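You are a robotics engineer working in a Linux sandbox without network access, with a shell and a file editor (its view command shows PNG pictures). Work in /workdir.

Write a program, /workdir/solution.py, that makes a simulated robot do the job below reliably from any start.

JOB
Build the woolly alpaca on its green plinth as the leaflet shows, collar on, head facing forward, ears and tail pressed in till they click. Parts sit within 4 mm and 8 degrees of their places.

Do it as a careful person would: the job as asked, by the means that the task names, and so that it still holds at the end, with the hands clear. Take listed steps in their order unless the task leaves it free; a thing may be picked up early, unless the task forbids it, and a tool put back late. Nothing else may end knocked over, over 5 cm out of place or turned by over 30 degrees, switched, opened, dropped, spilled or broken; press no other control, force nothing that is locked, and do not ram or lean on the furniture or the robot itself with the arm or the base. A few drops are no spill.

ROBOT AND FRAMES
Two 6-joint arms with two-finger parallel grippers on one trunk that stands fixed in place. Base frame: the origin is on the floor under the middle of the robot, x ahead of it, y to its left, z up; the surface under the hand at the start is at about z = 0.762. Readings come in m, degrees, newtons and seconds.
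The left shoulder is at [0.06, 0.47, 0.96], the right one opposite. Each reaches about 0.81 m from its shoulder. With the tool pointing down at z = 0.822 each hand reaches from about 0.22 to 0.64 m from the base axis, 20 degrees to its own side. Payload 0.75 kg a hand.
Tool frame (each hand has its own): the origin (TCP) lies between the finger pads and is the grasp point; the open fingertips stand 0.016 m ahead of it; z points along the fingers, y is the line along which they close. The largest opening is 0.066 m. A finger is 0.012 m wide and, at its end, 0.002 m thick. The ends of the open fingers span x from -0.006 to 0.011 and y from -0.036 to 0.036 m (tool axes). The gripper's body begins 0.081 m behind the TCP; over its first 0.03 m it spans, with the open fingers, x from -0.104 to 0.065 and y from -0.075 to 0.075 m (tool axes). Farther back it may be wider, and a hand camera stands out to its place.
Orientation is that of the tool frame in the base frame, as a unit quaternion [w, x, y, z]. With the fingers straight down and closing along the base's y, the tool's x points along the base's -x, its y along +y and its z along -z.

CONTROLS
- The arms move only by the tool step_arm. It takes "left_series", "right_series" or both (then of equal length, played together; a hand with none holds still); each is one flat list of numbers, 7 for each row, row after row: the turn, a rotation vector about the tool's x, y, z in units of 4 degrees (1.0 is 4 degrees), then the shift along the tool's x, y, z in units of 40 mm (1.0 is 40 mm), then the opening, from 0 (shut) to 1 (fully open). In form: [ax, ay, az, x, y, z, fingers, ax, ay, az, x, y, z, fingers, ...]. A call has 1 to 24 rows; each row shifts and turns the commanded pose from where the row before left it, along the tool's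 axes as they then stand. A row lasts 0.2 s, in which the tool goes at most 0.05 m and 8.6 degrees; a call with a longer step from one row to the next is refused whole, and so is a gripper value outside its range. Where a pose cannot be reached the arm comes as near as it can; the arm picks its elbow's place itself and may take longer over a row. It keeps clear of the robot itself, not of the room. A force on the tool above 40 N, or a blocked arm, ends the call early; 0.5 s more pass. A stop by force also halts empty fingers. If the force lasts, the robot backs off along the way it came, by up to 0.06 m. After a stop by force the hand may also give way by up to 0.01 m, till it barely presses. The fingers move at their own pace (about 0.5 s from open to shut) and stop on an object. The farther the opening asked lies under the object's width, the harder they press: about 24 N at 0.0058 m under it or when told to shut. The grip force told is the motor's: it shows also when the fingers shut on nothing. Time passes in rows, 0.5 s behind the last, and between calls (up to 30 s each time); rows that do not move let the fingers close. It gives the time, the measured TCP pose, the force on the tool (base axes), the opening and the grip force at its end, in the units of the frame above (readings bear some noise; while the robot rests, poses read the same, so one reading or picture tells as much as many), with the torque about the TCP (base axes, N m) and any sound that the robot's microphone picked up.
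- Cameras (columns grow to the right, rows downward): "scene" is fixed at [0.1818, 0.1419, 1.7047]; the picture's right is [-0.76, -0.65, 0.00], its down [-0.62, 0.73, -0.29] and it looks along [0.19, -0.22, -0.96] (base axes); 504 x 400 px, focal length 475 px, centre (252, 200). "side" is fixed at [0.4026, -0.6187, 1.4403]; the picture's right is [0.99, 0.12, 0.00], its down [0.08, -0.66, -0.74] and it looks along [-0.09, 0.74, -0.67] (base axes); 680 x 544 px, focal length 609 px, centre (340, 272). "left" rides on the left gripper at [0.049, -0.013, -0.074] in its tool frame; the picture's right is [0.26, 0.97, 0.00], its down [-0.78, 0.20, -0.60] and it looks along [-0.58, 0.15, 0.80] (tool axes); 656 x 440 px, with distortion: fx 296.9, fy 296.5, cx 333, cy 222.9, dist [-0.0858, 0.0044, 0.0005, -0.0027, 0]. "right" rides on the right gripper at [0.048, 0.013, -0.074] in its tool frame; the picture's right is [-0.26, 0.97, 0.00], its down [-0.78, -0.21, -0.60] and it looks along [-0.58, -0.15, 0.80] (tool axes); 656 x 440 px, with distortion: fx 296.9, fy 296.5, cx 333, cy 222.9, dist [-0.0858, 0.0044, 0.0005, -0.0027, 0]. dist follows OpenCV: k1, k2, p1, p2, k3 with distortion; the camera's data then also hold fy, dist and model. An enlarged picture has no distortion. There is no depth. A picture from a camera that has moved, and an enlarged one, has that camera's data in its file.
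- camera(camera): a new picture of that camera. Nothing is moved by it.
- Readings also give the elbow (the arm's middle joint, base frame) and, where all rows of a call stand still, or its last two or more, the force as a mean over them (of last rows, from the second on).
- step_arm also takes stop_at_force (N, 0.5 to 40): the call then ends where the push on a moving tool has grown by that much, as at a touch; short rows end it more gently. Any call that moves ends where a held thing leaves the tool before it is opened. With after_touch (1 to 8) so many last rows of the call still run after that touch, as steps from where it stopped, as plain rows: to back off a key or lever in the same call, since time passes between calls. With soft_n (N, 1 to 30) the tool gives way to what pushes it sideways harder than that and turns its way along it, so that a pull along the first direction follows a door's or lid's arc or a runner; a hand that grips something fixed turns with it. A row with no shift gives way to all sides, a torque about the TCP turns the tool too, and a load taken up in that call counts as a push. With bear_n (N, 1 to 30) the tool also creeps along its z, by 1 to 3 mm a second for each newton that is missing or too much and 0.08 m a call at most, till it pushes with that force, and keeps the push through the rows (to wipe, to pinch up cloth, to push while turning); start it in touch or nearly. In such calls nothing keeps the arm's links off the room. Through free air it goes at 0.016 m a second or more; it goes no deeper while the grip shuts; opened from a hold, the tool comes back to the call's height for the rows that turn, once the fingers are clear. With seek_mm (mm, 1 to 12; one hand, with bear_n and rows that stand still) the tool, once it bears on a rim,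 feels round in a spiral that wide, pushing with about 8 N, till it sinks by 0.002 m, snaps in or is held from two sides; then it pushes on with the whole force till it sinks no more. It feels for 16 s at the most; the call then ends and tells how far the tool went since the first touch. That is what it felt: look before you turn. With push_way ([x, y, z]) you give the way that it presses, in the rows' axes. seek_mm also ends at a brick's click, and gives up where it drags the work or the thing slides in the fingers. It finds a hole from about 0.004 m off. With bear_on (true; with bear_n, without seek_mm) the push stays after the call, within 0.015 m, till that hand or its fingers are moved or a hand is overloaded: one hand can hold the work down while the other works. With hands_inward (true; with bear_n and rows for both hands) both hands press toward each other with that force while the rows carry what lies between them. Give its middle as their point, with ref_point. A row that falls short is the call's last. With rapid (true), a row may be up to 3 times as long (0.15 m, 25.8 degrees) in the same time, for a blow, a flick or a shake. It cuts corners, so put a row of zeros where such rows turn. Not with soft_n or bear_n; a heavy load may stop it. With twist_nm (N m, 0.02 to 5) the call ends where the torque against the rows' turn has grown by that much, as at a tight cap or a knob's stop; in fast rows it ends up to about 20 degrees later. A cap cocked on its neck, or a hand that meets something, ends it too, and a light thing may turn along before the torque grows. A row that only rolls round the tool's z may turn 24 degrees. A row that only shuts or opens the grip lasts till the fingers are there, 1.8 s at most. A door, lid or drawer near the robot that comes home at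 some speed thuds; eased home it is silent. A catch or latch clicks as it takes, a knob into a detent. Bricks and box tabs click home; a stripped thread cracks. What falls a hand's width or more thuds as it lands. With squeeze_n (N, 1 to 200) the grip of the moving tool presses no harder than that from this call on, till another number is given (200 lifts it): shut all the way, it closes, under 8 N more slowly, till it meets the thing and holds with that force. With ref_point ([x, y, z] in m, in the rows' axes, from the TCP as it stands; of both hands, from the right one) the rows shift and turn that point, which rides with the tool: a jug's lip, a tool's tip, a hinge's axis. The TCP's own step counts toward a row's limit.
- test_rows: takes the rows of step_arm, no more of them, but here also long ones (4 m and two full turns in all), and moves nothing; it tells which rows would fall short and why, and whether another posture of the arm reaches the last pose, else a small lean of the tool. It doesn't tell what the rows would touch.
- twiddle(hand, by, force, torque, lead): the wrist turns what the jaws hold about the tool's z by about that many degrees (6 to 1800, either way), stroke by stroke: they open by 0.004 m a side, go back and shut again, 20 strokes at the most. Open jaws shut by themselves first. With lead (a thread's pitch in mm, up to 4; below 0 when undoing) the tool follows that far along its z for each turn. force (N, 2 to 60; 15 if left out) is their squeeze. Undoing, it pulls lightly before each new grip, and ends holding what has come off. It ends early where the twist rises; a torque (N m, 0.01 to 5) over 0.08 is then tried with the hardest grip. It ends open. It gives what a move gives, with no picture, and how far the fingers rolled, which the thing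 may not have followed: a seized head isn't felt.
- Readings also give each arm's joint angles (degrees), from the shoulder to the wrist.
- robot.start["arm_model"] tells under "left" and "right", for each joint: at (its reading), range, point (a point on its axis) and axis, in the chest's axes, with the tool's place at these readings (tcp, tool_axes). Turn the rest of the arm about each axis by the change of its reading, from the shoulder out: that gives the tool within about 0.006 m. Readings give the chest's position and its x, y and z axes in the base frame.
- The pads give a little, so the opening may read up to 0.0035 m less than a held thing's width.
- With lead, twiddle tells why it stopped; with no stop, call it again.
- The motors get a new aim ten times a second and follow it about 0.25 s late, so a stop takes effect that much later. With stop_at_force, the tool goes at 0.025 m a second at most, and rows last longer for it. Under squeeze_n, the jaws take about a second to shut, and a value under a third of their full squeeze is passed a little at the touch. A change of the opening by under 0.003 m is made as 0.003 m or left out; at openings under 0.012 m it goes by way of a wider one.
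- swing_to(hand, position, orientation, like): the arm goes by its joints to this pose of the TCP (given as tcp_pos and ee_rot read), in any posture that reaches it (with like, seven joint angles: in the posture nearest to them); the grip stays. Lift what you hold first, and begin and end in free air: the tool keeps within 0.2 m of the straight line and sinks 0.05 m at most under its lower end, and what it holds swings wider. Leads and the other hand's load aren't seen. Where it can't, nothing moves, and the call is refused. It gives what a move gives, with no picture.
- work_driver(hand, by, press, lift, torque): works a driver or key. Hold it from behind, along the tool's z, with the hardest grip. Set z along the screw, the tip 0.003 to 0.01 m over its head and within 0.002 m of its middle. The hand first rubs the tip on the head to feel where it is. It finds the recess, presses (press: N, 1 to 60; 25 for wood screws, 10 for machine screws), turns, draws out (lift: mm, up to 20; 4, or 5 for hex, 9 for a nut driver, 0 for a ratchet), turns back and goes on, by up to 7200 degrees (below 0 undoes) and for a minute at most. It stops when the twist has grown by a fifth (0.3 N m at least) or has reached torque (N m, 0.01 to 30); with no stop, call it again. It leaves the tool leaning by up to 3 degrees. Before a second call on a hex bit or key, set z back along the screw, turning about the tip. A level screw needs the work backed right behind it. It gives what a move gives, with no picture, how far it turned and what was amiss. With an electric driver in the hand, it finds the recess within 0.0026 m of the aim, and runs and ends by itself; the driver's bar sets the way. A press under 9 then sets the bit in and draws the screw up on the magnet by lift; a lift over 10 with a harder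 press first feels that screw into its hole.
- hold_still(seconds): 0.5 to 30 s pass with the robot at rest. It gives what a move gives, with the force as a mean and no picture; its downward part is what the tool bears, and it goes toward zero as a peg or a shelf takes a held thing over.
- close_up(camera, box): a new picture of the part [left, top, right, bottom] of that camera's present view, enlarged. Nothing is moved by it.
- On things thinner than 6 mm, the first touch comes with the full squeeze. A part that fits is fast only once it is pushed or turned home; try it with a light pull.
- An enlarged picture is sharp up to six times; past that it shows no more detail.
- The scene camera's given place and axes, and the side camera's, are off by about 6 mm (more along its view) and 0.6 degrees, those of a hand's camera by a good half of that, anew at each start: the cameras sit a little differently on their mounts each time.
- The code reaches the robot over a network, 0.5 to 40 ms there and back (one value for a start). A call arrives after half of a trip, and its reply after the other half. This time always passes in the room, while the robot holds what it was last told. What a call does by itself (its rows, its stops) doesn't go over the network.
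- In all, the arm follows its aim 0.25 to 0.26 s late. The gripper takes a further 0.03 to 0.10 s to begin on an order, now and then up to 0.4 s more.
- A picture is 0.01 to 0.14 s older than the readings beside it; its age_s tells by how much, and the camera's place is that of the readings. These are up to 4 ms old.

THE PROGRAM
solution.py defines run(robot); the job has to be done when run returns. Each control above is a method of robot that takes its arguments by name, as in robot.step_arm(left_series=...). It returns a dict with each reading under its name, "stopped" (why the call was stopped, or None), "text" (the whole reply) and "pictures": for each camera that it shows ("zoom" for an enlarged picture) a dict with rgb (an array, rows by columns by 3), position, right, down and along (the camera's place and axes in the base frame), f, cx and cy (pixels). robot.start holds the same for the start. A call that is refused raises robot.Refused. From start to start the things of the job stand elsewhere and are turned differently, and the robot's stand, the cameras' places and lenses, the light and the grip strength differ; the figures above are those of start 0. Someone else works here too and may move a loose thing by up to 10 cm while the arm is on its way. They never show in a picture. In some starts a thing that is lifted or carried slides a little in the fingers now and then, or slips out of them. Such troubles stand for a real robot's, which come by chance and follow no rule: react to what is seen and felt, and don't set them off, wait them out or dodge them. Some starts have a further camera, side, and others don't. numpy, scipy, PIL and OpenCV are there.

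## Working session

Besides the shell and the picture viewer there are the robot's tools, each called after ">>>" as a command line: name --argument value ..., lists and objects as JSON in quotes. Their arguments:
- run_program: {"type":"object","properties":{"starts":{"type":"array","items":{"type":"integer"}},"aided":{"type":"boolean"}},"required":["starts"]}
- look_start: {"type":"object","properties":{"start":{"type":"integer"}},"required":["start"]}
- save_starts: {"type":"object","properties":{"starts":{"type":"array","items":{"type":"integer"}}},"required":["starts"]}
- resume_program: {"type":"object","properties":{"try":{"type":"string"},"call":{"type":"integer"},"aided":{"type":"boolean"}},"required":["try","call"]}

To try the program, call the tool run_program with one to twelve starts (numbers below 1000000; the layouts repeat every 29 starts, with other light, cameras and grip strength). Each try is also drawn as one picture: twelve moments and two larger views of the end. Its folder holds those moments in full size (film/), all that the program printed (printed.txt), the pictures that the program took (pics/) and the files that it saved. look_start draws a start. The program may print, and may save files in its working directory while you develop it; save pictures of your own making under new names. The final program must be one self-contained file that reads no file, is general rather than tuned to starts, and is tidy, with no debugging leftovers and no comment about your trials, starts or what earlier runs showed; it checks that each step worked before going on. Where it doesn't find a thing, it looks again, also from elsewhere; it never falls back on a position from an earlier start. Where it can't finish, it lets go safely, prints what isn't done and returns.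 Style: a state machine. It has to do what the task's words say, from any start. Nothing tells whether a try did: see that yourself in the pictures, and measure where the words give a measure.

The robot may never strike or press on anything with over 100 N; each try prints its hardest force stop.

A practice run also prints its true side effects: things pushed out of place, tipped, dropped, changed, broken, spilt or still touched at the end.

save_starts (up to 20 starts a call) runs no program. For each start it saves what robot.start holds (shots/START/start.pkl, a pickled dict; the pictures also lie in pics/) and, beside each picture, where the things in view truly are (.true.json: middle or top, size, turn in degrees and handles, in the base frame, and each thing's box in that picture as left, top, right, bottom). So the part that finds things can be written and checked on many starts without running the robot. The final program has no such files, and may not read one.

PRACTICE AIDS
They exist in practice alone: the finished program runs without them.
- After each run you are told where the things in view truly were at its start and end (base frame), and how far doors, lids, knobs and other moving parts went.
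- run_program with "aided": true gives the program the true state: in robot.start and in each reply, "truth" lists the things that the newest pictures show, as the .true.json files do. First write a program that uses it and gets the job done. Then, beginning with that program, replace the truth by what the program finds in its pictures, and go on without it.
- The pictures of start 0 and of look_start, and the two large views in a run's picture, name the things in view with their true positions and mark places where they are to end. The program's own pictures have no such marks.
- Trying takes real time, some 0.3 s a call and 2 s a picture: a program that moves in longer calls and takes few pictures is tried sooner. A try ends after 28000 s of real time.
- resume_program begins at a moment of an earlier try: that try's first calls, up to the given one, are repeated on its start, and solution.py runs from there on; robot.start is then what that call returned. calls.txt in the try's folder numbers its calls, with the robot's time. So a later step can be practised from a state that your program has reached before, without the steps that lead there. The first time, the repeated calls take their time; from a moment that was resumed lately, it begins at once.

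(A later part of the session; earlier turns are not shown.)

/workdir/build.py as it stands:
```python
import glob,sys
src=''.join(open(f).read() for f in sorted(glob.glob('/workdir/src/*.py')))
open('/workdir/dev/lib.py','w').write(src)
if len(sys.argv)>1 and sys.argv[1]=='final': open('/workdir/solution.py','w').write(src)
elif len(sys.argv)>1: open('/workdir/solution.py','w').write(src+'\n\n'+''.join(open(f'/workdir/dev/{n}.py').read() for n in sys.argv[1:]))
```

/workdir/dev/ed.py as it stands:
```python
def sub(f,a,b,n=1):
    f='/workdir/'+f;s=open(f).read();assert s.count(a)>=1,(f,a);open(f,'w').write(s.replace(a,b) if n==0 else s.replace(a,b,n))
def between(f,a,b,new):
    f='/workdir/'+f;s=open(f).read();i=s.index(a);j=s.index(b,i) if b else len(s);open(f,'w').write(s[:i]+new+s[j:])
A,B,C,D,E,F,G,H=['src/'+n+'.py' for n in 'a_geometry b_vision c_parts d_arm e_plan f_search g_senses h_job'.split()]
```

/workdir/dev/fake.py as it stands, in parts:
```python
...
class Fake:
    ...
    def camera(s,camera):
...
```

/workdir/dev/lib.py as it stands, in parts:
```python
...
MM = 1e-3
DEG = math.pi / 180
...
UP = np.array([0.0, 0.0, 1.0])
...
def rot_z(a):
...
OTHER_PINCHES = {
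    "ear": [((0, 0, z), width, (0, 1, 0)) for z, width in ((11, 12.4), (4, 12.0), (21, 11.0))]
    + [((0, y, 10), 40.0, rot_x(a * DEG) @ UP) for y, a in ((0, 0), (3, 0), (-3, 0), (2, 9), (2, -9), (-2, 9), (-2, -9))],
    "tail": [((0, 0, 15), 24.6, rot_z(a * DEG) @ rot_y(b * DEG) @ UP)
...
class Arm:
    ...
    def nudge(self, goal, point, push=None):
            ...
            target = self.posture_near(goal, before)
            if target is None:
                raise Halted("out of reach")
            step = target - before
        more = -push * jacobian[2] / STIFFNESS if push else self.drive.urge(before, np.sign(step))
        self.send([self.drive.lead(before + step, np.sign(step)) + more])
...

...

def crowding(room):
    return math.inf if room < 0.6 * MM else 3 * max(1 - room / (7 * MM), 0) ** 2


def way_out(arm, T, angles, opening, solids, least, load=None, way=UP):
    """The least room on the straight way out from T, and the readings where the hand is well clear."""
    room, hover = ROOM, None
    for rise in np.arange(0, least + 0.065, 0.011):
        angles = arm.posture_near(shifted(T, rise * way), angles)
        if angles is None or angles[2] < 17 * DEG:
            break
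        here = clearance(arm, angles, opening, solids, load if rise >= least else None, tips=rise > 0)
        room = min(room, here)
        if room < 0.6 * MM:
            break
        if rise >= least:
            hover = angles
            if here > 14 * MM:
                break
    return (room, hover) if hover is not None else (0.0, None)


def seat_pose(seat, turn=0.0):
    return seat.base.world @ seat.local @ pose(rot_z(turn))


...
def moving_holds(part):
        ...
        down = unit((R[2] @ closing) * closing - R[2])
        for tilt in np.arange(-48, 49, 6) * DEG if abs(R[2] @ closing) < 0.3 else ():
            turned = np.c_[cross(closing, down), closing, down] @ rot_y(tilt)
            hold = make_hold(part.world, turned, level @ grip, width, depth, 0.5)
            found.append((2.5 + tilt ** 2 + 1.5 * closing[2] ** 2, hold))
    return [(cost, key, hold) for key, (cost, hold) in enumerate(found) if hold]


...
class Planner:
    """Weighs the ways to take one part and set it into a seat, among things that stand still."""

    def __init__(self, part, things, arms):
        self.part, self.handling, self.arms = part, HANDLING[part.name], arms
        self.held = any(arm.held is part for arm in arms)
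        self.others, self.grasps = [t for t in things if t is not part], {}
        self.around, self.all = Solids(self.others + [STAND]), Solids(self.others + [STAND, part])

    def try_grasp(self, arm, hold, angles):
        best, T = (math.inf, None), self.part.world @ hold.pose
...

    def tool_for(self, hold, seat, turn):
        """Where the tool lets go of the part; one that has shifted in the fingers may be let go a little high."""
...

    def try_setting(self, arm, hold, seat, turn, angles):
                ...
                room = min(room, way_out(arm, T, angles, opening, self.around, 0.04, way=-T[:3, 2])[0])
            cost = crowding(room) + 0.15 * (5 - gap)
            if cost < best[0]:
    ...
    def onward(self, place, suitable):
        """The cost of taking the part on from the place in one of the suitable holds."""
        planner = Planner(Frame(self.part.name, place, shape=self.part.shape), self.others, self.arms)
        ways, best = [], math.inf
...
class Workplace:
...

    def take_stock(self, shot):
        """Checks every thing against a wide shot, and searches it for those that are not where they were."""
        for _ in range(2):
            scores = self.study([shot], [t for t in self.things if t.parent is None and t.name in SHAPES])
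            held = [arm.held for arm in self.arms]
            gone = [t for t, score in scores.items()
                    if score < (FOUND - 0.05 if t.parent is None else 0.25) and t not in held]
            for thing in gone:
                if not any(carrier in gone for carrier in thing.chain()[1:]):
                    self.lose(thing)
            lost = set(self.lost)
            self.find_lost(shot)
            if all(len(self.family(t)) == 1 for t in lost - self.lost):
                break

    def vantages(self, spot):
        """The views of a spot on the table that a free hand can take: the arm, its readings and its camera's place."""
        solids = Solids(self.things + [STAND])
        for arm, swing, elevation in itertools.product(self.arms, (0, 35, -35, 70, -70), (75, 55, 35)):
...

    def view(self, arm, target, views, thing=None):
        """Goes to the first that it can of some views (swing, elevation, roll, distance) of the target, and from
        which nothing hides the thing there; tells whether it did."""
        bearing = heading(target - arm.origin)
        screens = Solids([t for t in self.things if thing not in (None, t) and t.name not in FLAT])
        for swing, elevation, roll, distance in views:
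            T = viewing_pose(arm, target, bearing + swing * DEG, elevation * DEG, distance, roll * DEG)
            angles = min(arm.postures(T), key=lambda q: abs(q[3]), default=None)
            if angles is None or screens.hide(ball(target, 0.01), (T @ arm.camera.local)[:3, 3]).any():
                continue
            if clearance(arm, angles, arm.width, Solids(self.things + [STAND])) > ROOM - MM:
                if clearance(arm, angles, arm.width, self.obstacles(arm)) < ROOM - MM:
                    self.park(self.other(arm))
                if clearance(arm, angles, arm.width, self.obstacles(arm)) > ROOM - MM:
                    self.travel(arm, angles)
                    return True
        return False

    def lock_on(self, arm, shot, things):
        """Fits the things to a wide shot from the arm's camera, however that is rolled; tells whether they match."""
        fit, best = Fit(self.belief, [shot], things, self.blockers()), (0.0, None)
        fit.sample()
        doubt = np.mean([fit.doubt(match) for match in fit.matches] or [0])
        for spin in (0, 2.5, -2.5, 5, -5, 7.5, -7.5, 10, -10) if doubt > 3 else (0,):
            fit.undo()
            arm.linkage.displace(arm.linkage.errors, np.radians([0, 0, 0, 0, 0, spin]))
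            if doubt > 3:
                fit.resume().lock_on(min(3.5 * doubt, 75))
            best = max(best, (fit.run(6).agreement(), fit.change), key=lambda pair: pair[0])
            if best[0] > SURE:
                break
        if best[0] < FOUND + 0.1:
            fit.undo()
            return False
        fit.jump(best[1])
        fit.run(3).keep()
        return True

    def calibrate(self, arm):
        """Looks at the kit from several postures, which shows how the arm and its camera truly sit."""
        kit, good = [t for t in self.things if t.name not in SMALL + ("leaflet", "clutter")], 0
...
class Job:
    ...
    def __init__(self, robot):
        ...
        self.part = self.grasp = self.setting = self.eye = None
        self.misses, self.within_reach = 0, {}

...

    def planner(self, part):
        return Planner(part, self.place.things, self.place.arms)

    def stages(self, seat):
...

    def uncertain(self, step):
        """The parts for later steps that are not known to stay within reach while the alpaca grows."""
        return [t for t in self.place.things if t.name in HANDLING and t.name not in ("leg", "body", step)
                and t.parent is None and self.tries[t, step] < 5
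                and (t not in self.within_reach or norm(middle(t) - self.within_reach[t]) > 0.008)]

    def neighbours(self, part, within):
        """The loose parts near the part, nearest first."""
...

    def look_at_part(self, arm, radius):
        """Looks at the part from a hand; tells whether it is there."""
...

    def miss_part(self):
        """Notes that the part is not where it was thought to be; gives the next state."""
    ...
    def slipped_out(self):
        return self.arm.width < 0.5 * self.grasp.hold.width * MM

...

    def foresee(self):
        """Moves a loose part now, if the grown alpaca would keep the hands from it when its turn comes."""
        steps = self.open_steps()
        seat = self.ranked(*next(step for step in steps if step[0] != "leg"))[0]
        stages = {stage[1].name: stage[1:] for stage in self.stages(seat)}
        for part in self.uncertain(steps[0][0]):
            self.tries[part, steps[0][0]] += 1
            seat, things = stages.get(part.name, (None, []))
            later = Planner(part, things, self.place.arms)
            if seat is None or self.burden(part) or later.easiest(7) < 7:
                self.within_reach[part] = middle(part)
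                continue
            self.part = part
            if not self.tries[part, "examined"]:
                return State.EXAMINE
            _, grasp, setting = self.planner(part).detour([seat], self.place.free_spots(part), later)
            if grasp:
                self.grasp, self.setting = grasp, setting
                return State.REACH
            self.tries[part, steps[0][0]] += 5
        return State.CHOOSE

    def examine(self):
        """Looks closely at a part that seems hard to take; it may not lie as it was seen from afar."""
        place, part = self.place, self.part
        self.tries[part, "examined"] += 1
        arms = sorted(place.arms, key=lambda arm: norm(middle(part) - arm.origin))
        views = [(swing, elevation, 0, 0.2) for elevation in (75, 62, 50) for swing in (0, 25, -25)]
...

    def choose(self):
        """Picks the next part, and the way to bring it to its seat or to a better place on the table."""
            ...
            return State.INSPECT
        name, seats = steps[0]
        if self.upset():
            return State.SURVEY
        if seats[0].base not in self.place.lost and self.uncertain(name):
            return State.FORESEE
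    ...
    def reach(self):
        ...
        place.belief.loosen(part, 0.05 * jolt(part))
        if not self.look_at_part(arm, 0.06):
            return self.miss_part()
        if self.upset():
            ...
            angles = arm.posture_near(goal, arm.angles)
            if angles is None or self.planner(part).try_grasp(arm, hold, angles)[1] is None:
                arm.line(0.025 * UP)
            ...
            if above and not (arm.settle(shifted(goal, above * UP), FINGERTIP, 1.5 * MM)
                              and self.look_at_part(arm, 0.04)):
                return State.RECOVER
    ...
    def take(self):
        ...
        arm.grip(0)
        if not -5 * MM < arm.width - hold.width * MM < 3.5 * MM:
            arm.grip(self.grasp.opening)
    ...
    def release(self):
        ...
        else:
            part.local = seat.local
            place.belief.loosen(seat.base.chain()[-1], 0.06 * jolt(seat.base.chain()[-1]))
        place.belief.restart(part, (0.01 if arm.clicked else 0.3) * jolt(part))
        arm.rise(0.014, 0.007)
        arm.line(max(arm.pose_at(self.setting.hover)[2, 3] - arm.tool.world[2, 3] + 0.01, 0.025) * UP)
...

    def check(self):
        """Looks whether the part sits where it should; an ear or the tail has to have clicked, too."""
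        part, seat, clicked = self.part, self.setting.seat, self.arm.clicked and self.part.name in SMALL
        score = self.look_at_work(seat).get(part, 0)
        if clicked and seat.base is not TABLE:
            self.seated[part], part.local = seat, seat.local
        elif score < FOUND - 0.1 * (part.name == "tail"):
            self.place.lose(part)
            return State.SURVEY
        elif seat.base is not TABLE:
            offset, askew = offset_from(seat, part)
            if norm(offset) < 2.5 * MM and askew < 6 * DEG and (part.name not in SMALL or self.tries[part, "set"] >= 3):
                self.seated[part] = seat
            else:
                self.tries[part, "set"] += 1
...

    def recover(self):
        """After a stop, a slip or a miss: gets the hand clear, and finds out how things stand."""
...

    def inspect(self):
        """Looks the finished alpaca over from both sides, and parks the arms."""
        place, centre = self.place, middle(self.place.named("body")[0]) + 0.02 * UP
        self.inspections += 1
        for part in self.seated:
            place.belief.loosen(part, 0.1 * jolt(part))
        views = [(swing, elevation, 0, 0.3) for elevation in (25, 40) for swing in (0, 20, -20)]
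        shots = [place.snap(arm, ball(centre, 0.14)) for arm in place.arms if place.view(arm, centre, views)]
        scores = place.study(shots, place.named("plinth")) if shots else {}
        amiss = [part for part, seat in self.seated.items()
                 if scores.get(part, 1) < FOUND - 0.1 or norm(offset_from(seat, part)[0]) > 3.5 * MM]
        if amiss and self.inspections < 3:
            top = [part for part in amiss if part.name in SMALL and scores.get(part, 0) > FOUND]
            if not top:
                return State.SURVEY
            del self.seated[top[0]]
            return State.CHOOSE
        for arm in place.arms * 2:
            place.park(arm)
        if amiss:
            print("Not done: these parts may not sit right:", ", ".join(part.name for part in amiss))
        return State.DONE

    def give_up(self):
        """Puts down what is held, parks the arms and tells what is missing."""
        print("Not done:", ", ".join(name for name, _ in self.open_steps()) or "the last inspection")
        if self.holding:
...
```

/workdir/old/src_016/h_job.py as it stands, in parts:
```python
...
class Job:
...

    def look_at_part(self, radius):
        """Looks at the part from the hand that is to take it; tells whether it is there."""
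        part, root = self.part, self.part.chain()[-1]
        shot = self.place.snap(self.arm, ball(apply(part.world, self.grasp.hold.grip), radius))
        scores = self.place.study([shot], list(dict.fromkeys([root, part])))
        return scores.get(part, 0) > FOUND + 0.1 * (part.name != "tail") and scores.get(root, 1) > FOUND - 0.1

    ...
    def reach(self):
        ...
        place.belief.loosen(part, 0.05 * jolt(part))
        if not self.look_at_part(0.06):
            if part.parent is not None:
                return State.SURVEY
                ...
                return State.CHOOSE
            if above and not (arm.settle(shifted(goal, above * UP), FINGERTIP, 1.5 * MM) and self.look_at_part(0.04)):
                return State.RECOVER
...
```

```bash
cd /workdir && cat > /tmp/e7.py <<'E'
exec(open('/workdir/dev/ed.py').read())
# pinches
sub(C,'''    "ear": [((0, 0, z), width, (0, 1, 0)) for z, width in ((11, 12.4), (4, 12.0), (21, 11.0))]
''','''    "ear": [((0, 0, z), width, rot_z(a * DEG) @ (0, 1, 0))
            for z, width in ((11, 12.4), (4, 12.0), (21, 11.0), (25, 8.5), (-6, 4.9)) for a in (0, 14, -14, 26, -26)]
''')
sub(E,'if abs(R[2] @ closing) < 0.3 else ():','if abs(R[2] @ closing) < 0.5 else ():')
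sub(E,'''            found.append((2.5 + tilt ** 2 + 1.5 * closing[2] ** 2, hold))''',
'''            found.append((2.2 + tilt ** 2 + 2 * closing[2] ** 2 + 3 * (R[2] @ closing) ** 2 + 3 / width, hold))''')
# leeway
between(E,'def way_out(','def seat_pose','''def way_out(arm, T, angles, opening, solids, least, load=None, way=UP):
    """The least room on the straight way out from T, and the readings where the hand is well clear."""
    room, hover = ROOM, None
    for rise in np.arange(0, least + 0.065, 0.011):
        angles = arm.posture_near(shifted(T, rise * way), angles)
        if angles is None or angles[2] < 17 * DEG:
            break
        here = clearance(arm, angles, opening, solids, load if rise >= least else None, tips=rise > 0)
        room = min(room, here)
        if room < -2.5 * MM:
            break
        if rise >= least:
            hover = angles
            if here > 14 * MM:
                break
    return (room, hover) if hover is not None else (-math.inf, None)


''')
sub(E,'''    """Weighs the ways to take one part and set it into a seat, among things that stand still."""

    def __init__(self, part, things, arms):
        self.part, self.handling, self.arms = part, HANDLING[part.name], arms
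''','''    """Weighs the ways to take one part and set it into a seat, among things that stand still.
    With leeway it makes do with that much less room than usual."""

    def __init__(self, part, things, arms, leeway=0.0):
        self.part, self.handling, self.arms, self.leeway = part, HANDLING[part.name], arms, leeway
''')
between(E,'    def try_grasp(','    def tool_for','''    def crowding(self, room):
        room += self.leeway
        return math.inf if room < 0.6 * MM else 3 * max(1 - room / (7 * MM), 0) ** 2

    def try_grasp(self, arm, hold, angles):
        best, T = (math.inf, None), self.part.world @ hold.pose
        for gap in (11, 7, 4.5, 2.5):
            opening = min((hold.width + 2 * gap) * MM, FULL_OPENING)
            floor = self.crowding(gap * MM) + 0.02 * (11 - gap)
            if floor >= best[0]:
                break
            room, hover = way_out(arm, T, angles, opening, self.all, 0.03)
            if max(self.crowding(room), floor) < best[0]:
                best = max(self.crowding(room), floor), Grasp(arm, hold, opening, angles, hover)
        return best

''')
between(E,'def crowding(room):','def way_out','')
sub(E,'cost = crowding(room) + 0.15','cost = self.crowding(room) + 0.15')
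sub(E,'shape=self.part.shape), self.others, self.arms)','shape=self.part.shape), self.others, self.arms, self.leeway)')
# nudge
sub(D,'''            if target is None:
                raise Halted("out of reach")
            step = target - before
''','''            step = step * 3 * DEG / norm(step) if target is None else target - before
''')
# views and confirmation
between(G,'    def view(self','    def lock_on(self, arm','''    def view(self, arm, target, views, thing=None):
        """Goes to the first that it can of some views (swing, elevation, roll, distance) of the target; for a thing,
        to those first that show the most of it. Tells whether it did."""
        bearing = heading(target - arm.origin)
        poses = [viewing_pose(arm, target, bearing + swing * DEG, elevation * DEG, distance, roll * DEG)
                 for swing, elevation, roll, distance in views]
        if thing is not None:
            screens, points = Solids([t for t in self.things if t is not thing]), apply(thing.world, thing.shape.cloud(6))
            poses.sort(key=lambda T: round(5 * screens.hide(points, apply(T, arm.camera.local[:3, 3])).mean()))
        for T in poses:
            angles = min(arm.postures(T), key=lambda q: abs(q[3]), default=None)
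            if angles is not None and clearance(arm, angles, arm.width, Solids(self.things + [STAND])) > ROOM - MM:
                if clearance(arm, angles, arm.width, self.obstacles(arm)) < ROOM - MM:
                    self.park(self.other(arm))
                if clearance(arm, angles, arm.width, self.obstacles(arm)) > ROOM - MM:
                    self.travel(arm, angles)
                    return True
        return False

    def shows_part(self, shot, part):
        """Studies a close shot of the part; tells whether the part is there, or None if the shot can't tell."""
        root = part.chain()[-1]
        scores = self.study([shot], list(dict.fromkeys([root, part])))
        if part in scores:
            return scores[part] > FOUND + 0.08 * (part.name != "tail") and scores.get(root, 1) > FOUND - 0.1
        return None

    def confirm(self, part):
        """Looks closely at a part, with the other hand too if need be; gives false if the looks speak against it."""
        elevations, verdict = (75, 62, 50) if part.parent is None else (35, 20, 55), True
        views = [(swing, elevation, 0, 0.2) for elevation in elevations for swing in (0, 30, -30)]
        for thing in part.chain():
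            self.belief.loosen(thing, (0.3 if thing is part else 0.1) * jolt(thing))
        for arm in sorted(self.arms, key=lambda arm: norm(middle(part) - arm.origin)):
            if arm.held is None and self.view(arm, middle(part), views, part):
                shown = self.shows_part(self.snap(arm, ball(middle(part), 0.07)), part)
                if shown:
                    return True
                verdict &= shown is None
        return verdict

''')
between(G,'    def take_stock(','    def vantages','''    def take_stock(self, shot):
        """Checks every thing against a wide shot, and searches it for those that are not where they were.
        Parts that seem to be gone from their sockets are then looked at closely."""
        for _ in range(2):
            scores = self.study([shot], [t for t in self.things if t.parent is None and t.name in SHAPES])
            for thing, score in scores.items():
                if thing.parent is None and score < FOUND - 0.05:
                    self.lose(thing)
            lost = set(self.lost)
            self.find_lost(shot)
            if all(len(self.family(t)) == 1 for t in lost - self.lost):
                break
        for part in sorted(scores, key=lambda t: len(t.chain())):
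            if scores[part] < 0.25 and part not in self.lost and part.parent is not None and part.parent in self.kit:
                if not self.calibrated or not self.confirm(part):
                    self.lose(part)

''')
# job
sub(H,'self.misses, self.within_reach = 0, {}','self.misses, self.leeway, self.within_reach = 0, 0.0, {}')
sub(H,'''    def planner(self, part):
        return Planner(part, self.place.things, self.place.arms)
''','''    def planner(self, part, leeway=0.0):
        return Planner(part, self.place.things, self.place.arms, self.leeway + leeway)
''')
between(H,'    def uncertain(','    def neighbours','''    def uncertain(self, step):
        """The parts for later steps that are not known to stay within reach while the alpaca grows."""
        return [t for t in self.place.things if t.name in HANDLING and t.name not in ("leg", "body", step)
                and t.parent is None and self.tries[t, "foreseen"] < 6
                and norm(middle(t) - self.within_reach.get((t, step), 0)) > 0.008]

''')
between(H,'    def look_at_part(','    def miss_part','''    def look_at_part(self, radius):
        """Looks at the part from the hand that is to take it; tells whether it is there."""
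        part = self.part
        return self.place.shows_part(self.place.snap(self.arm, ball(apply(part.world, hub(part)), radius)), part)

''')
sub(H,'self.look_at_part(arm, 0.06):\n            return self.miss_part()','self.look_at_part(0.06):\n            return self.miss_part()')
sub(H,'self.look_at_part(arm, 0.04)','self.look_at_part(0.04)')
between(H,'    def foresee(','    def choose(','''    def foresee(self):
        """Moves a loose part now, if the grown alpaca would make it hard to take when its turn comes."""
        steps = self.open_steps()
        seat = self.ranked(*next(step for step in steps if step[0] != "leg"))[0]
        stages = {stage[1].name: stage[1:] for stage in self.stages(seat)}
        for part in self.uncertain(steps[0][0]):
            seat, things = stages.get(part.name, (None, []))
            later = Planner(part, things, self.place.arms, -2 * MM)
            cost = 0 if seat is None or self.burden(part) else later.easiest(7)
            if cost > 2 and (cost >= 7 or cost > self.planner(part, -2 * MM).easiest(7) + 2):
                self.part = part
                self.tries[part, "foreseen"] += 1
                if not self.tries[part, "examined"]:
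                    return State.EXAMINE
                _, grasp, setting = self.planner(part).detour([seat], self.place.free_spots(part), later)
                if grasp:
                    self.grasp, self.setting = grasp, setting
                    return State.REACH
            self.within_reach[part, steps[0][0]] = middle(part)
        return State.CHOOSE

    def examine(self):
        """Looks closely at a part that seems hard to take; it may not lie as it was seen from afar."""
        self.tries[self.part, "examined"] += 1
        return State.CHOOSE if self.place.confirm(self.part) else self.miss_part()

''')
sub(H,'''        name, seats = steps[0]
        if self.upset():
''','''        name, seats = steps[0]
        self.leeway = np.clip(0.5 * (self.tries[name, len(seats)] - 2), 0, 2) * MM
        if self.upset():
''')
sub(H,'self.planner(part).try_grasp(arm, hold, angles)[1] is None','self.planner(part, 0.9 * MM).try_grasp(arm, hold, angles)[1] is None')
sub(H,'if not -5 * MM < arm.width - hold.width * MM < 3.5 * MM:','if self.slipped_out() or not -5 * MM < arm.width - hold.width * MM < 3.5 * MM:')
sub(H,'self.arm.width < 0.5 * self.grasp.hold.width * MM','self.arm.width < 0.35 * self.grasp.hold.width * MM')
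sub(H,'''            part.local = seat.local
            place.belief.loosen(seat''','''            part.local = seat.local
            if arm.clicked and part.name in SMALL:
                self.seated[part] = seat
            place.belief.loosen(seat''')
between(H,'    def check(self)','    def recover(','''    def check(self):
        """Looks whether the part sits where it should; an ear or the tail has to have clicked, too."""
        part, seat = self.part, self.setting.seat
        if self.look_at_work(seat).get(part, 0) < FOUND and not self.place.confirm(part):
            self.place.lose(part)
            return State.SURVEY
        if seat.base is not TABLE and part not in self.seated:
            offset, askew = offset_from(seat, part)
            self.tries[part, "set"] += 1
            if norm(offset) < 2.5 * MM and askew < 6 * DEG and (part.name not in SMALL or self.tries[part, "set"] > 3):
                self.seated[part] = seat
        return State.CHOOSE

''')
between(H,'    def inspect(self)','    def give_up(','''    def inspect(self):
        """Looks the finished alpaca over from both sides, and parks the arms."""
        place, centre, scores = self.place, middle(self.place.named("body")[0]) + 0.02 * UP, {}
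        self.inspections += 1
        views = [(swing, elevation, 0, 0.28) for elevation in (30, 45) for swing in (0, 20, -20)]
        for arm in place.arms:
            if place.view(arm, centre, views):
                place.belief.loosen(arm.tool, spread(1.5, 0.6))
                for part, score in place.study([place.snap(arm, ball(centre, 0.14))], place.named("plinth")).items():
                    scores[part] = max(score, scores.get(part, 0))
        gone = [part for part in self.seated if scores.get(part, 0) < FOUND + 0.1 and not place.confirm(part)]
        off = [part for part, seat in self.seated.items()
               if norm(offset_from(seat, part)[0]) > 3.5 * MM or offset_from(seat, part)[1] > 7 * DEG]
        if (gone or off) and self.inspections < 3:
            for part in gone:
                place.lose(part)
            for part in off:
                del self.seated[part]
            return State.SURVEY
        for arm in place.arms * 2:
            place.park(arm)
        if gone or off:
            print("Not done: these parts may not sit right:", ", ".join(part.name for part in gone + off))
        return State.DONE

''')
E
python3 /tmp/e7.py && python3 build.py tools && python3 dev/dry.py 13 20 12 14 & 
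cd /workdir; sleep 3; python3 dev/dry.py 21 26 0 6; wait
```

```text
missing leaflet
21 INSPECT X F ear:l>T leg:l leg:l leg:l leg:l body:l tail:l neck:r collar:l head:l ear:r ear:r>T(end) ear:l 62s
13 INSPECT X F ear:r>T[1.3] leg:l leg:l leg:l leg:l body:r tail:l>T tail:l neck:r collar:l head:r ear:l ear:r 78s
missing leaflet
20 INSPECT X F ear:r>T[1.5] leg:l leg:l leg:l leg:l body:l tail:r neck:r collar:l head:r>T head:l ear:l ear:r 57s
missing leaflet
26 GIVE_UP X leg:l leg:l leg:l leg:l body:l tail:r neck:r X S X S X S X S X S X S X S 91s
missing leaflet
12 INSPECT leg:r leg:r leg:l leg:l body:r tail:r neck:r collar:r head:r ear:l ear:r[1.3] 42s
14 INSPECT leg:l leg:l leg:l leg:l body:l tail:r[1.5] neck:l collar:l head:r>T head:l ear:r ear:l[1.4] 38s
0 INSPECT X F tail:r>T leg:l leg:l leg:l leg:l body:r tail:r neck:l collar:r head:l>T head:r ear:r ear:r 58s
missing leaflet
6 INSPECT leg:r leg:l leg:l leg:l body:r tail:l neck:l collar:r head:r ear:r[1.7] ear:r>T[1.8] ear:l 64s
```

```bash
cd /workdir && cat > /tmp/e8.py <<'E'
exec(open('/workdir/dev/ed.py').read())
between(E,'    def crowding(self','    def try_grasp','')
sub(E,'def way_out(','''def crowding(room):
    return math.inf if room < 0.6 * MM else 3 * max(1 - room / (7 * MM), 0) ** 2


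def way_out(''')
sub(E,'floor = self.crowding(gap * MM) +','floor = crowding(gap * MM + self.leeway) +')
sub(E,'''            if max(self.crowding(room), floor) < best[0]:
                best = max(self.crowding(room), floor), Grasp(arm, hold, opening, angles, hover)
''','''            cost = max(crowding(room + self.leeway), floor)
            if cost < best[0]:
                best = cost, Grasp(arm, hold, opening, angles, hover)
''')
sub(E,'cost = self.crowding(room) + 0.15','cost = crowding(room + max(self.leeway, 0)) + 0.15')
sub(E,'With leeway it makes do with that much less room than usual.','With leeway it makes do with that much less room than usual; with less than none, its grasps have some to spare.')
E
python3 /tmp/e8.py && python3 build.py tools && (python3 dev/dry.py 26 1 2 3 4 5 7 8 9 10 11 15 | grep -v missing > /tmp/d1.txt & python3 dev/dry.py 16 17 18 19 22 23 24 25 27 28 | grep -v missing > /tmp/d2.txt; wait; cat /tmp/d1.txt /tmp/d2.txt)
```

```text
Still running in the background as job /tmp/bash_jobs.1000/1c79cd208fef (pid 7036).
```

```bash
cat /tmp/d1.txt /tmp/d2.txt
```

```text
26 INSPECT X F collar:l>T leg:l leg:l leg:l leg:l body:l tail:r neck:r collar:l head:l ear:l ear:r[1.5] 52s
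1 INSPECT leg:l leg:l leg:l leg:l body:l tail:r[2.4] neck:l collar:l head:l ear:r ear:r 51s
2 INSPECT leg:l leg:l leg:l leg:l body:l tail:r neck:r collar:l head:r>T head:r ear:r[1.6] ear:l>T ear:l 49s
3 INSPECT leg:l leg:l leg:l leg:l body:l tail:l neck:l collar:l head:r>T head:r ear:r ear:r 45s
4 INSPECT leg:r leg:l leg:l leg:l body:l tail:r neck:r collar:r head:l ear:r ear:l 51s
5 INSPECT leg:l leg:l leg:l leg:l body:r tail:r[1.7] neck:l collar:r head:r ear:r ear:l 59s
7 INSPECT leg:l leg:l leg:l leg:l body:r tail:r neck:r collar:r head:r ear:r ear:r 73s
8 INSPECT X F head:l>T leg:r leg:r leg:l leg:l body:r tail:r neck:r collar:r head:r ear:r ear:r 81s
9 INSPECT leg:l leg:l leg:l leg:l body:l tail:r neck:r ear:r>T[1.1] collar:r head:r ear:r ear:l 84s
10 INSPECT leg:r leg:l leg:l leg:l body:l tail:r neck:r collar:r head:l>T head:r ear:r ear:r 79s
11 INSPECT leg:r leg:r leg:l leg:l body:l[1.4] tail:r[1.0] neck:r collar:r head:r ear:l ear:r 69s
15 INSPECT X F head:l>T leg:l leg:l leg:l leg:l body:l tail:l neck:r collar:r head:l ear:r ear:l 125s
16 INSPECT X F head:r>T leg:l leg:l leg:l leg:l body:r tail:r neck:r collar:l head:l ear:r ear:r 60s
17 INSPECT leg:l leg:l leg:l leg:l body:r tail:r[2.4] neck:r collar:r head:l>T head:r ear:r ear:l 51s
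18 INSPECT X F collar:r>T leg:l leg:l leg:l leg:l body:l tail:r neck:l collar:r head:r ear:r ear:l 67s
19 INSPECT leg:l leg:l leg:l leg:l body:l tail:r neck:r collar:r head:r ear:r ear:r 40s
22 INSPECT leg:l leg:l leg:l leg:l body:l tail:r[1.1] neck:l collar:l head:l ear:r ear:r 52s
23 INSPECT leg:l leg:l leg:l leg:l X F ear:l>T body:l tail:l neck:l collar:l head:l ear:l ear:r 93s
24 INSPECT leg:l leg:l leg:l leg:l body:l tail:r neck:r collar:l head:r ear:l ear:l 44s
25 INSPECT leg:l leg:l leg:l leg:l body:l tail:r[1.4] neck:r collar:r head:r ear:l ear:r[2.4] 94s
27 INSPECT leg:l leg:r leg:l leg:l body:l[2.2] tail:r neck:r collar:l head:l ear:r ear:r 56s
28 INSPECT X F ear:r>T leg:l leg:l leg:l leg:l body:l tail:r neck:r collar:r head:r ear:r ear:r 129s
```

>>> run_program --starts '[13,20,15,16,17,18,22,23]' --aided true

```text
start 13: the program ran to its end; ended at 725 s after 588 calls; force stops 0; side effects: none; picture: runs/019_start13/film.png
truly, at the start (base frame, m): alpaca plinth middle [0.435, -0.02, 0.773], turned -90.0 degrees; alpaca leg middle [0.46, 0.194, 0.811], turned -71.0 degrees; alpaca leg middle [0.511, 0.212, 0.811], turned -71.0 degrees; alpaca leg middle [0.476, 0.149, 0.811], turned -71.0 degrees; alpaca leg middle [0.527, 0.167, 0.811], turned -71.0 degrees; alpaca body middle [0.539, -0.105, 0.786], turned 99.0 degrees; alpaca neck middle [0.316, -0.014, 0.803], turned -107.0 degrees; beaded collar middle [0.338, -0.077, 0.767], turned -34.0 degrees; alpaca head middle [0.261, -0.184, 0.778], turned -176.0 degrees; alpaca ear middle [0.537, -0.203, 0.768], turned 32.0 degrees; alpaca ear middle [0.43, -0.133, 0.768], turned 138.0 degrees; pompom tail middle [0.431, 0.086, 0.771], turned -3.0 degrees; parts rack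 middle [0.415, -0.2, 0.774], turned -90.0 degrees; leg rack middle [0.494, 0.18, 0.774], turned -71.0 degrees; woolly alpaca leaflet middle [0.7, -0.017, 0.895], turned -87.0 degrees; folder middle [0.345, 0.479, 0.81], turned -88.0 degrees
truly, at the end (base frame, m): alpaca plinth middle [0.435, -0.021, 0.773], turned -89.0 degrees; alpaca leg middle [0.448, 0.02, 0.809], turned 136.0 degrees; alpaca leg middle [0.421, 0.019, 0.809], turned 169.0 degrees; alpaca leg middle [0.449, -0.06, 0.809], turned -180.0 degrees; alpaca leg middle [0.423, -0.061, 0.809], turned -43.0 degrees; alpaca body middle [0.435, -0.02, 0.86], turned 91.0 degrees; alpaca neck middle [0.434, 0.019, 0.91], turned -179.0 degrees; beaded collar middle [0.434, 0.02, 0.887], turned -34.0 degrees; alpaca head middle [0.434, 0.031, 0.954], turned 92.0 degrees; alpaca ear middle [0.425, 0.016, 0.98], turned -137.0 degrees; alpaca ear middle [0.444, 0.017, 0.98], turned 107.0 degrees; pompom tail middle [0.436, -0.066, 0.89], turned 124.0 degrees; folder middle [0.345, 0.479, 0.81], turned -88.0 degrees; folder middle [0.345, 0.483, 0.8], turned -93.0 degrees; folder middle [0.345, 0.501, 0.79], turned -85.0 degrees; folder middle [0.345, 0.491, 0.778], turned -92.0 degrees

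start 20: the program ran to its end; ended at 784 s after 636 calls; force stops 0; side effects: none; picture: runs/019_start20/film.png
truly, at the start (base frame, m): alpaca plinth middle [0.465, 0.047, 0.773], turned -90.0 degrees; alpaca leg middle [0.506, 0.218, 0.811], turned -72.0 degrees; alpaca leg middle [0.557, 0.235, 0.811], turned -72.0 degrees; alpaca leg middle [0.52, 0.173, 0.811], turned -72.0 degrees; alpaca leg middle [0.572, 0.189, 0.811], turned -72.0 degrees; alpaca body middle [0.389, 0.232, 0.786], turned -61.0 degrees; alpaca neck middle [0.575, -0.179, 0.803], turned 131.0 degrees; beaded collar middle [0.351, -0.128, 0.767], turned -177.0 degrees; alpaca head middle [0.39, -0.039, 0.778], turned -90.0 degrees; alpaca ear middle [0.383, -0.188, 0.768], turned -125.0 degrees; alpaca ear middle [0.466, -0.07, 0.768], turned 166.0 degrees; pompom tail middle [0.588, -0.117, 0.771], turned 30.0 degrees; leg rack middle [0.539, 0.204, 0.774], turned -72.0 degrees; parts rack middle [0.476, -0.125, 0.774], turned -90.0 degrees
truly, at the end (base frame, m): alpaca plinth middle [0.465, 0.047, 0.773], turned -90.0 degrees; alpaca leg middle [0.451, 0.087, 0.809], turned -89.0 degrees; alpaca leg middle [0.477, 0.087, 0.809], turned -124.0 degrees; alpaca leg middle [0.452, 0.006, 0.809], turned -44.0 degrees; alpaca leg middle [0.478, 0.007, 0.809], turned -56.0 degrees; alpaca body middle [0.465, 0.047, 0.86], turned 91.0 degrees; alpaca neck middle [0.464, 0.087, 0.91], turned 89.0 degrees; beaded collar middle [0.463, 0.087, 0.887], turned -163.0 degrees; alpaca head middle [0.465, 0.099, 0.954], turned 87.0 degrees; alpaca ear middle [0.454, 0.084, 0.98], turned -156.0 degrees; alpaca ear middle [0.473, 0.083, 0.98], turned 178.0 degrees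; pompom tail middle [0.465, 0.001, 0.89], turned -87.0 degrees; folder middle [0.395, 0.529, 0.81], turned -88.0 degrees; folder middle [0.395, 0.533, 0.8], turned -93.0 degrees; folder middle [0.395, 0.551, 0.79], turned -85.0 degrees; folder middle [0.395, 0.541, 0.778], turned -92.0 degrees

start 15: the program ran to its end; ended at 807 s after 638 calls; force stops 0; side effects: none; picture: runs/019_start15/film.png
truly, at the start (base frame, m): alpaca plinth middle [0.387, 0.01, 0.773], turned 5.0 degrees; alpaca leg middle [0.455, 0.232, 0.811], turned -67.0 degrees; alpaca leg middle [0.504, 0.254, 0.811], turned -67.0 degrees; alpaca leg middle [0.473, 0.188, 0.811], turned -67.0 degrees; alpaca leg middle [0.523, 0.209, 0.811], turned -67.0 degrees; alpaca body middle [0.323, 0.257, 0.786], turned -89.0 degrees; alpaca neck middle [0.491, -0.127, 0.803], turned -100.0 degrees; beaded collar middle [0.533, -0.051, 0.767], turned -103.0 degrees; alpaca head middle [0.259, 0.004, 0.778], turned -114.0 degrees; alpaca ear middle [0.32, -0.131, 0.768], turned 130.0 degrees; alpaca ear middle [0.344, 0.132, 0.768], turned -49.0 degrees; pompom tail middle [0.545, 0.035, 0.771], turned 6.0 degrees; parts rack middle [0.415, -0.1, 0.774], turned -90.0 degrees; leg rack middle [0.489, 0.221, 0.774], turned -67.0 degrees
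truly, at the end (base frame, m): alpaca plinth middle [0.388, 0.01, 0.773], turned 3.0 degrees; alpaca leg middle [0.347, 0.021, 0.809], turned -87.0 degrees; alpaca leg middle [0.427, 0.026, 0.809], turned 36.0 degrees; alpaca leg middle [0.348, -0.005, 0.809], turned 3.0 degrees; alpaca leg middle [0.428, 0.0, 0.809], turned -70.0 degrees; alpaca body middle [0.388, 0.01, 0.86], turned -176.0 degrees; alpaca neck middle [0.348, 0.007, 0.91], turned -176.0 degrees; beaded collar middle [0.347, 0.007, 0.887], turned -83.0 degrees; alpaca head middle [0.336, 0.006, 0.954], turned -175.0 degrees; alpaca ear middle [0.352, -0.002, 0.98], turned -114.0 degrees; alpaca ear middle [0.35, 0.017, 0.98], turned 99.0 degrees; pompom tail middle [0.434, 0.013, 0.89], turned 30.0 degrees; folder middle [0.345, 0.579, 0.81], turned -88.0 degrees; folder middle [0.345, 0.583, 0.8], turned -93.0 degrees; folder middle [0.345, 0.591, 0.778], turned -92.0 degrees; folder middle [0.345, 0.595, 0.766], turned -87.0 degrees

start 16: the program ran to its end; ended at 711 s after 563 calls; force stops 0; side effects: none; picture: runs/019_start16/film.png
truly, at the start (base frame, m): alpaca plinth middle [0.435, -0.02, 0.773], turned -90.0 degrees; alpaca leg middle [0.385, 0.234, 0.811], turned -91.0 degrees; alpaca leg middle [0.439, 0.232, 0.811], turned -91.0 degrees; alpaca leg middle [0.384, 0.186, 0.811], turned -91.0 degrees; alpaca leg middle [0.438, 0.185, 0.811], turned -91.0 degrees; alpaca body middle [0.285, 0.043, 0.786], turned 3.0 degrees; alpaca neck middle [0.489, -0.211, 0.803], turned 159.0 degrees; beaded collar middle [0.447, 0.105, 0.767], turned -107.0 degrees; alpaca head middle [0.521, 0.0, 0.778], turned -90.0 degrees; alpaca ear middle [0.324, -0.19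, 0.768], turned 155.0 degrees; alpaca ear middle [0.275, -0.151, 0.768], turned -18.0 degrees; pompom tail middle [0.294, -0.037, 0.771], turned -23.0 degrees; parts rack middle [0.415, -0.2, 0.774], turned -90.0 degrees; leg rack middle [0.411, 0.209, 0.774], turned -91.0 degrees; woolly alpaca leaflet middle [0.705, -0.061, 0.895], turned -92.0 degrees
truly, at the end (base frame, m): alpaca plinth middle [0.435, -0.02, 0.773], turned -91.0 degrees; alpaca leg middle [0.422, 0.02, 0.809], turned 136.0 degrees; alpaca leg middle [0.421, -0.06, 0.809], turned 121.0 degrees; alpaca leg middle [0.448, 0.02, 0.809], turned 121.0 degrees; alpaca leg middle [0.447, -0.061, 0.809], turned 120.0 degrees; alpaca body middle [0.435, -0.02, 0.86], turned 90.0 degrees; alpaca neck middle [0.435, 0.02, 0.91], turned 90.0 degrees; beaded collar middle [0.435, 0.019, 0.887], turned -110.0 degrees; alpaca head middle [0.435, 0.032, 0.954], turned 90.0 degrees; alpaca ear middle [0.425, 0.017, 0.98], turned -139.0 degrees; alpaca ear middle [0.444, 0.017, 0.98], turned -122.0 degrees; pompom tail middle [0.434, -0.066, 0.89], turned -130.0 degrees; folder middle [0.345, 0.479, 0.81], turned -88.0 degrees; folder middle [0.345, 0.483, 0.8], turned -93.0 degrees; folder middle [0.345, 0.501, 0.79], turned -85.0 degrees; folder middle [0.345, 0.491, 0.778], turned -92.0 degrees

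start 17: the program ran to its end; ended at 860 s after 658 calls; force stops 0; side effects: none; picture: runs/019_start17/film.png
truly, at the start (base frame, m): alpaca plinth middle [0.496, -0.054, 0.773], turned 16.0 degrees; alpaca leg middle [0.471, 0.223, 0.811], turned -111.0 degrees; alpaca leg middle [0.522, 0.204, 0.811], turned -111.0 degrees; alpaca leg middle [0.454, 0.178, 0.811], turned -111.0 degrees; alpaca leg middle [0.504, 0.159, 0.811], turned -111.0 degrees; alpaca body middle [0.323, 0.049, 0.786], turned -110.0 degrees; alpaca neck middle [0.298, -0.201, 0.803], turned 55.0 degrees; beaded collar middle [0.507, -0.195, 0.767], turned 105.0 degrees; alpaca head middle [0.496, 0.046, 0.778], turned -2.0 degrees; alpaca ear middle [0.241, -0.013, 0.768], turned -98.0 degrees; alpaca ear middle [0.291, -0.147, 0.768], turned -162.0 degrees; pompom tail middle [0.433, -0.218, 0.79], turned 20.0 degrees; leg rack middle [0.488, 0.191, 0.774], turned -111.0 degrees; parts rack middle [0.406, -0.239, 0.774], turned -91.0 degrees; woolly alpaca leaflet middle [0.711, -0.014, 0.895], turned -92.0 degrees; folder middle [0.345, 0.479, 0.81], turned -88.0 degrees
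truly, at the end (base frame, m): alpaca plinth middle [0.496, -0.054, 0.773], turned 16.0 degrees; alpaca leg middle [0.46, -0.077, 0.809], turned 90.0 degrees; alpaca leg middle [0.531, -0.03, 0.809], turned 135.0 degrees; alpaca leg middle [0.538, -0.055, 0.809], turned 138.0 degrees; alpaca leg middle [0.454, -0.052, 0.809], turned 149.0 degrees; alpaca body middle [0.495, -0.054, 0.86], turned -164.0 degrees; alpaca neck middle [0.457, -0.064, 0.91], turned -165.0 degrees; beaded collar middle [0.457, -0.064, 0.887], turned 106.0 degrees; alpaca head middle [0.445, -0.068, 0.954], turned -165.0 degrees; alpaca ear middle [0.457, -0.055, 0.98], turned 136.0 degrees; alpaca ear middle [0.462, -0.073, 0.98], turned -127.0 degrees; pompom tail middle [0.54, -0.041, 0.89], turned 176.0 degrees; folder middle [0.345, 0.479, 0.81], turned -88.0 degrees; folder middle [0.345, 0.483, 0.8], turned -93.0 degrees; folder middle [0.345, 0.501, 0.79], turned -85.0 degrees; parts rack middle [0.405, -0.239, 0.774], turned -91.0 degrees

start 18: the program ran to its end; ended at 835 s after 697 calls; force stops 0; side effects: none; picture: runs/019_start18/film.png
truly, at the start (base frame, m): alpaca plinth middle [0.422, 0.013, 0.773], turned -80.0 degrees; alpaca leg middle [0.465, 0.18, 0.811], turned -87.0 degrees; alpaca leg middle [0.519, 0.183, 0.811], turned -87.0 degrees; alpaca leg middle [0.467, 0.132, 0.811], turned -87.0 degrees; alpaca leg middle [0.521, 0.135, 0.811], turned -87.0 degrees; alpaca body middle [0.37, 0.187, 0.786], turned -80.0 degrees; alpaca neck middle [0.346, -0.116, 0.803], turned -177.0 degrees; beaded collar middle [0.519, 0.002, 0.767], turned 166.0 degrees; alpaca head middle [0.254, 0.009, 0.778], turned -9.0 degrees; alpaca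 ear middle [0.327, -0.019, 0.768], turned 24.0 degrees; alpaca ear middle [0.337, -0.231, 0.768], turned 111.0 degrees; pompom tail middle [0.269, -0.212, 0.771], turned 169.0 degrees; parts rack middle [0.415, -0.2, 0.774], turned -90.0 degrees; leg rack middle [0.493, 0.158, 0.774], turned -87.0 degrees; woolly alpaca leaflet middle [0.71, 0.045, 0.895], turned -76.0 degrees; folder middle [0.345, 0.479, 0.81], turned -88.0 degrees
truly, at the end (base frame, m): alpaca plinth middle [0.423, 0.013, 0.773], turned -80.0 degrees; alpaca leg middle [0.403, 0.05, 0.809], turned 99.0 degrees; alpaca leg middle [0.443, -0.024, 0.809], turned -124.0 degrees; alpaca leg middle [0.429, 0.055, 0.809], turned -77.0 degrees; alpaca leg middle [0.418, -0.029, 0.809], turned -97.0 degrees; alpaca body middle [0.423, 0.013, 0.86], turned 100.0 degrees; alpaca neck middle [0.416, 0.053, 0.91], turned -170.0 degrees; beaded collar middle [0.416, 0.053, 0.887], turned 146.0 degrees; alpaca head middle [0.414, 0.064, 0.954], turned 100.0 degrees; alpaca ear middle [0.426, 0.051, 0.98], turned -43.0 degrees; alpaca ear middle [0.407, 0.048, 0.98], turned -70.0 degrees; pompom tail middle [0.431, -0.032, 0.89], turned -136.0 degrees; folder middle [0.345, 0.479, 0.81], turned -88.0 degrees; folder middle [0.345, 0.483, 0.8], turned -93.0 degrees; folder middle [0.345, 0.501, 0.79], turned -85.0 degrees; folder middle [0.345, 0.491, 0.778], turned -92.0 degrees

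start 22: the program ran to its end; ended at 734 s after 606 calls; force stops 0; side effects: none; picture: runs/019_start22/film.png
truly, at the start (base frame, m): alpaca plinth middle [0.47, 0.052, 0.773], turned -179.0 degrees; alpaca leg middle [0.451, 0.238, 0.811], turned -127.0 degrees; alpaca leg middle [0.494, 0.206, 0.811], turned -127.0 degrees; alpaca leg middle [0.422, 0.2, 0.811], turned -127.0 degrees; alpaca leg middle [0.465, 0.168, 0.811], turned -127.0 degrees; alpaca body middle [0.331, 0.198, 0.786], turned -82.0 degrees; alpaca neck middle [0.366, -0.137, 0.803], turned 91.0 degrees; beaded collar middle [0.347, -0.165, 0.767], turned 178.0 degrees; alpaca head middle [0.32, -0.057, 0.778], turned 85.0 degrees; alpaca ear middle [0.34, -0.128, 0.768], turned -100.0 degrees; alpaca ear middle [0.569, -0.08, 0.768], turned -146.0 degrees; pompom tail middle [0.398, -0.185, 0.771], turned 4.0 degrees; parts rack middle [0.465, -0.15, 0.774], turned -90.0 degrees; leg rack middle [0.458, 0.203, 0.774], turned -127.0 degrees; woolly alpaca leaflet middle [0.751, 0.084, 0.895], turned -96.0 degrees; folder middle [0.395, 0.529, 0.81], turned -88.0 degrees
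truly, at the end (base frame, m): alpaca plinth middle [0.471, 0.051, 0.773], turned -179.0 degrees; alpaca leg middle [0.431, 0.037, 0.809], turned -134.0 degrees; alpaca leg middle [0.511, 0.038, 0.809], turned -12.0 degrees; alpaca leg middle [0.431, 0.063, 0.809], turned 59.0 degrees; alpaca leg middle [0.511, 0.064, 0.809], turned 91.0 degrees; alpaca body middle [0.471, 0.051, 0.86], turned -179.0 degrees; alpaca neck middle [0.431, 0.05, 0.91], turned 91.0 degrees; beaded collar middle [0.431, 0.051, 0.887], turned -62.0 degrees; alpaca head middle [0.419, 0.05, 0.954], turned -179.0 degrees; alpaca ear middle [0.434, 0.041, 0.98], turned -123.0 degrees; alpaca ear middle [0.434, 0.06, 0.98], turned -80.0 degrees; pompom tail middle [0.517, 0.051, 0.89], turned 28.0 degrees; folder middle [0.395, 0.529, 0.81], turned -88.0 degrees; folder middle [0.395, 0.533, 0.8], turned -93.0 degrees; folder middle [0.395, 0.551, 0.79], turned -85.0 degrees; folder middle [0.395, 0.541, 0.778], turned -92.0 degrees

start 23: the program ran to its end; ended at 701 s after 632 calls; force stops 0; side effects: none; picture: runs/019_start23/film.png
truly, at the start (base frame, m): alpaca plinth middle [0.495, 0.018, 0.773], turned -2.0 degrees; alpaca leg middle [0.495, 0.214, 0.811], turned -75.0 degrees; alpaca leg middle [0.548, 0.228, 0.811], turned -75.0 degrees; alpaca leg middle [0.507, 0.168, 0.811], turned -75.0 degrees; alpaca leg middle [0.56, 0.182, 0.811], turned -75.0 degrees; alpaca body middle [0.319, 0.193, 0.786], turned -135.0 degrees; alpaca neck middle [0.338, -0.135, 0.803], turned 95.0 degrees; beaded collar middle [0.284, -0.129, 0.767], turned -140.0 degrees; alpaca head middle [0.317, 0.008, 0.778], turned 9.0 degrees; alpaca ear middle [0.45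, -0.077, 0.768], turned -163.0 degrees; alpaca ear middle [0.541, 0.098, 0.768], turned -22.0 degrees; pompom tail middle [0.238, 0.001, 0.771], turned -103.0 degrees; parts rack middle [0.52, -0.117, 0.774], turned -77.0 degrees; leg rack middle [0.528, 0.198, 0.774], turned -75.0 degrees; woolly alpaca leaflet middle [0.712, 0.043, 0.895], turned -88.0 degrees
truly, at the end (base frame, m): alpaca plinth middle [0.495, 0.019, 0.773], turned -2.0 degrees; alpaca leg middle [0.455, 0.034, 0.809], turned 131.0 degrees; alpaca leg middle [0.535, 0.031, 0.809], turned -127.0 degrees; alpaca leg middle [0.534, 0.005, 0.809], turned -173.0 degrees; alpaca leg middle [0.455, 0.008, 0.809], turned -106.0 degrees; alpaca body middle [0.495, 0.019, 0.86], turned 178.0 degrees; alpaca neck middle [0.455, 0.02, 0.91], turned 88.0 degrees; beaded collar middle [0.454, 0.02, 0.887], turned -121.0 degrees; alpaca head middle [0.443, 0.021, 0.954], turned 178.0 degrees; alpaca ear middle [0.458, 0.011, 0.98], turned -133.0 degrees; alpaca ear middle [0.458, 0.03, 0.98], turned 103.0 degrees; pompom tail middle [0.541, 0.017, 0.89], turned 137.0 degrees; folder middle [0.345, 0.579, 0.81], turned -88.0 degrees; folder middle [0.345, 0.583, 0.8], turned -93.0 degrees
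```

```bash
cd /workdir && bash dev/s.sh 019; cp solution.py old/solution_019_dev.py; rm -rf old/src_019; cp -r src old/src_019
```

```text
019_start13 |44 earR>T |74 legL ok |117 legL ok |164 legL ok |213 legL ok |257 bodyR ok |296 tailL snap ok |350 neckL ok |392 collarL ok |434 headR ok |469 earL snap ok |534 earR snap ok INSP582 END588 w1530 c250
019_start15 |43 headL>T |68 legL ok |112 legL ok |158 legL ok |198 legL ok |245 bodyL ok |282 tailL snap ok |327 neckR ok |374 collarR ok |429 headL ok |464 earR SURV467 no-ear |484 earR SURV486 |515 earR snap okm1 |582 earL snap ok INSP628 END638 w1672 c317
019_start16 |42 headL>T REPLY None stopped in row 1 (left hand): the held thing left the tool; the comma HALTED stopped in row 1 (left hand): the held thing left the tool; the RECO58 SURV63 |76 legL ok |117 legL ok |162 legL ok |206 legL ok |248 bodyR ok |293 tailR snap ok |336 neckR ok |377 collarL ok |425 headR ok |468 earR snap ok |513 earR snap ok INSP557 END563 w1466 c232
019_start17 |41 legL ok |87 legL ok |130 legL ok |178 legL ok |220 bodyR REPLY None stopped in row 5 (right hand): the held thing left the tool; the comm HALTED stopped in row 5 (right hand): the held thing left the tool; th RECO238 SURV243 |257 bodyR ok |297 tailR SURV300 |314 tailR>T |317 tailR SURV319 |334 tailR snap okm1 |385 neckR ok |422 collarR ok |470 headL>T |499 headR ok |544 earR snap ok |599 earL snap ok INSP650 END658 w1616 c252
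019_start18 |43 collarL>T |72 legL ok |129 legL ok |178 legL ok |227 legL ok |274 bodyL ok |314 tailR snap ok |368 neckL ok |416 collarL ok |463 headL ok |508 earR SURV511 no-ear |528 earR REPLY None stopped in row 1 (right hand): the held thing left the tool; the comm HALTED stopped in row 1 (right hand): the held thing left the tool; th RECO590 SURV595 |611 earL snap ok |637 earR snap ok INSP690 END697 w1695 c265
019_start20 |42 earR>T RECO51 SURV54 |69 earR>T |100 legL ok |140 legL ok |181 legL ok |222 legL ok |263 bodyL ok |303 tailR snap ok |353 neckR ok |403 collarL ok |457 headR>T |488 headL ok |527 earL snap ok |577 earR snap ok INSP630 END636 w1614 c260
019_start22 |40 legL ok |81 legL ok |131 legL ok |172 legL ok |225 bodyL ok |262 tailR>T |293 tailR snap ok |343 neckL ok |387 collarR ok |439 headL okm1 |495 earR snap ok |544 earR snap ok INSP600 END606 w1416 c199
019_start23 no-False |42 earL>T |89 legL ok |131 legL ok |176 legL ok |220 legL ok |271 bodyL ok |306 tailL snap ok |349 neckL ok |406 collarL ok |455 headL ok |490 earL SURV492 no-ear |510 earL snap ok |566 earR snap ok INSP622 END632 w1402 c211
```

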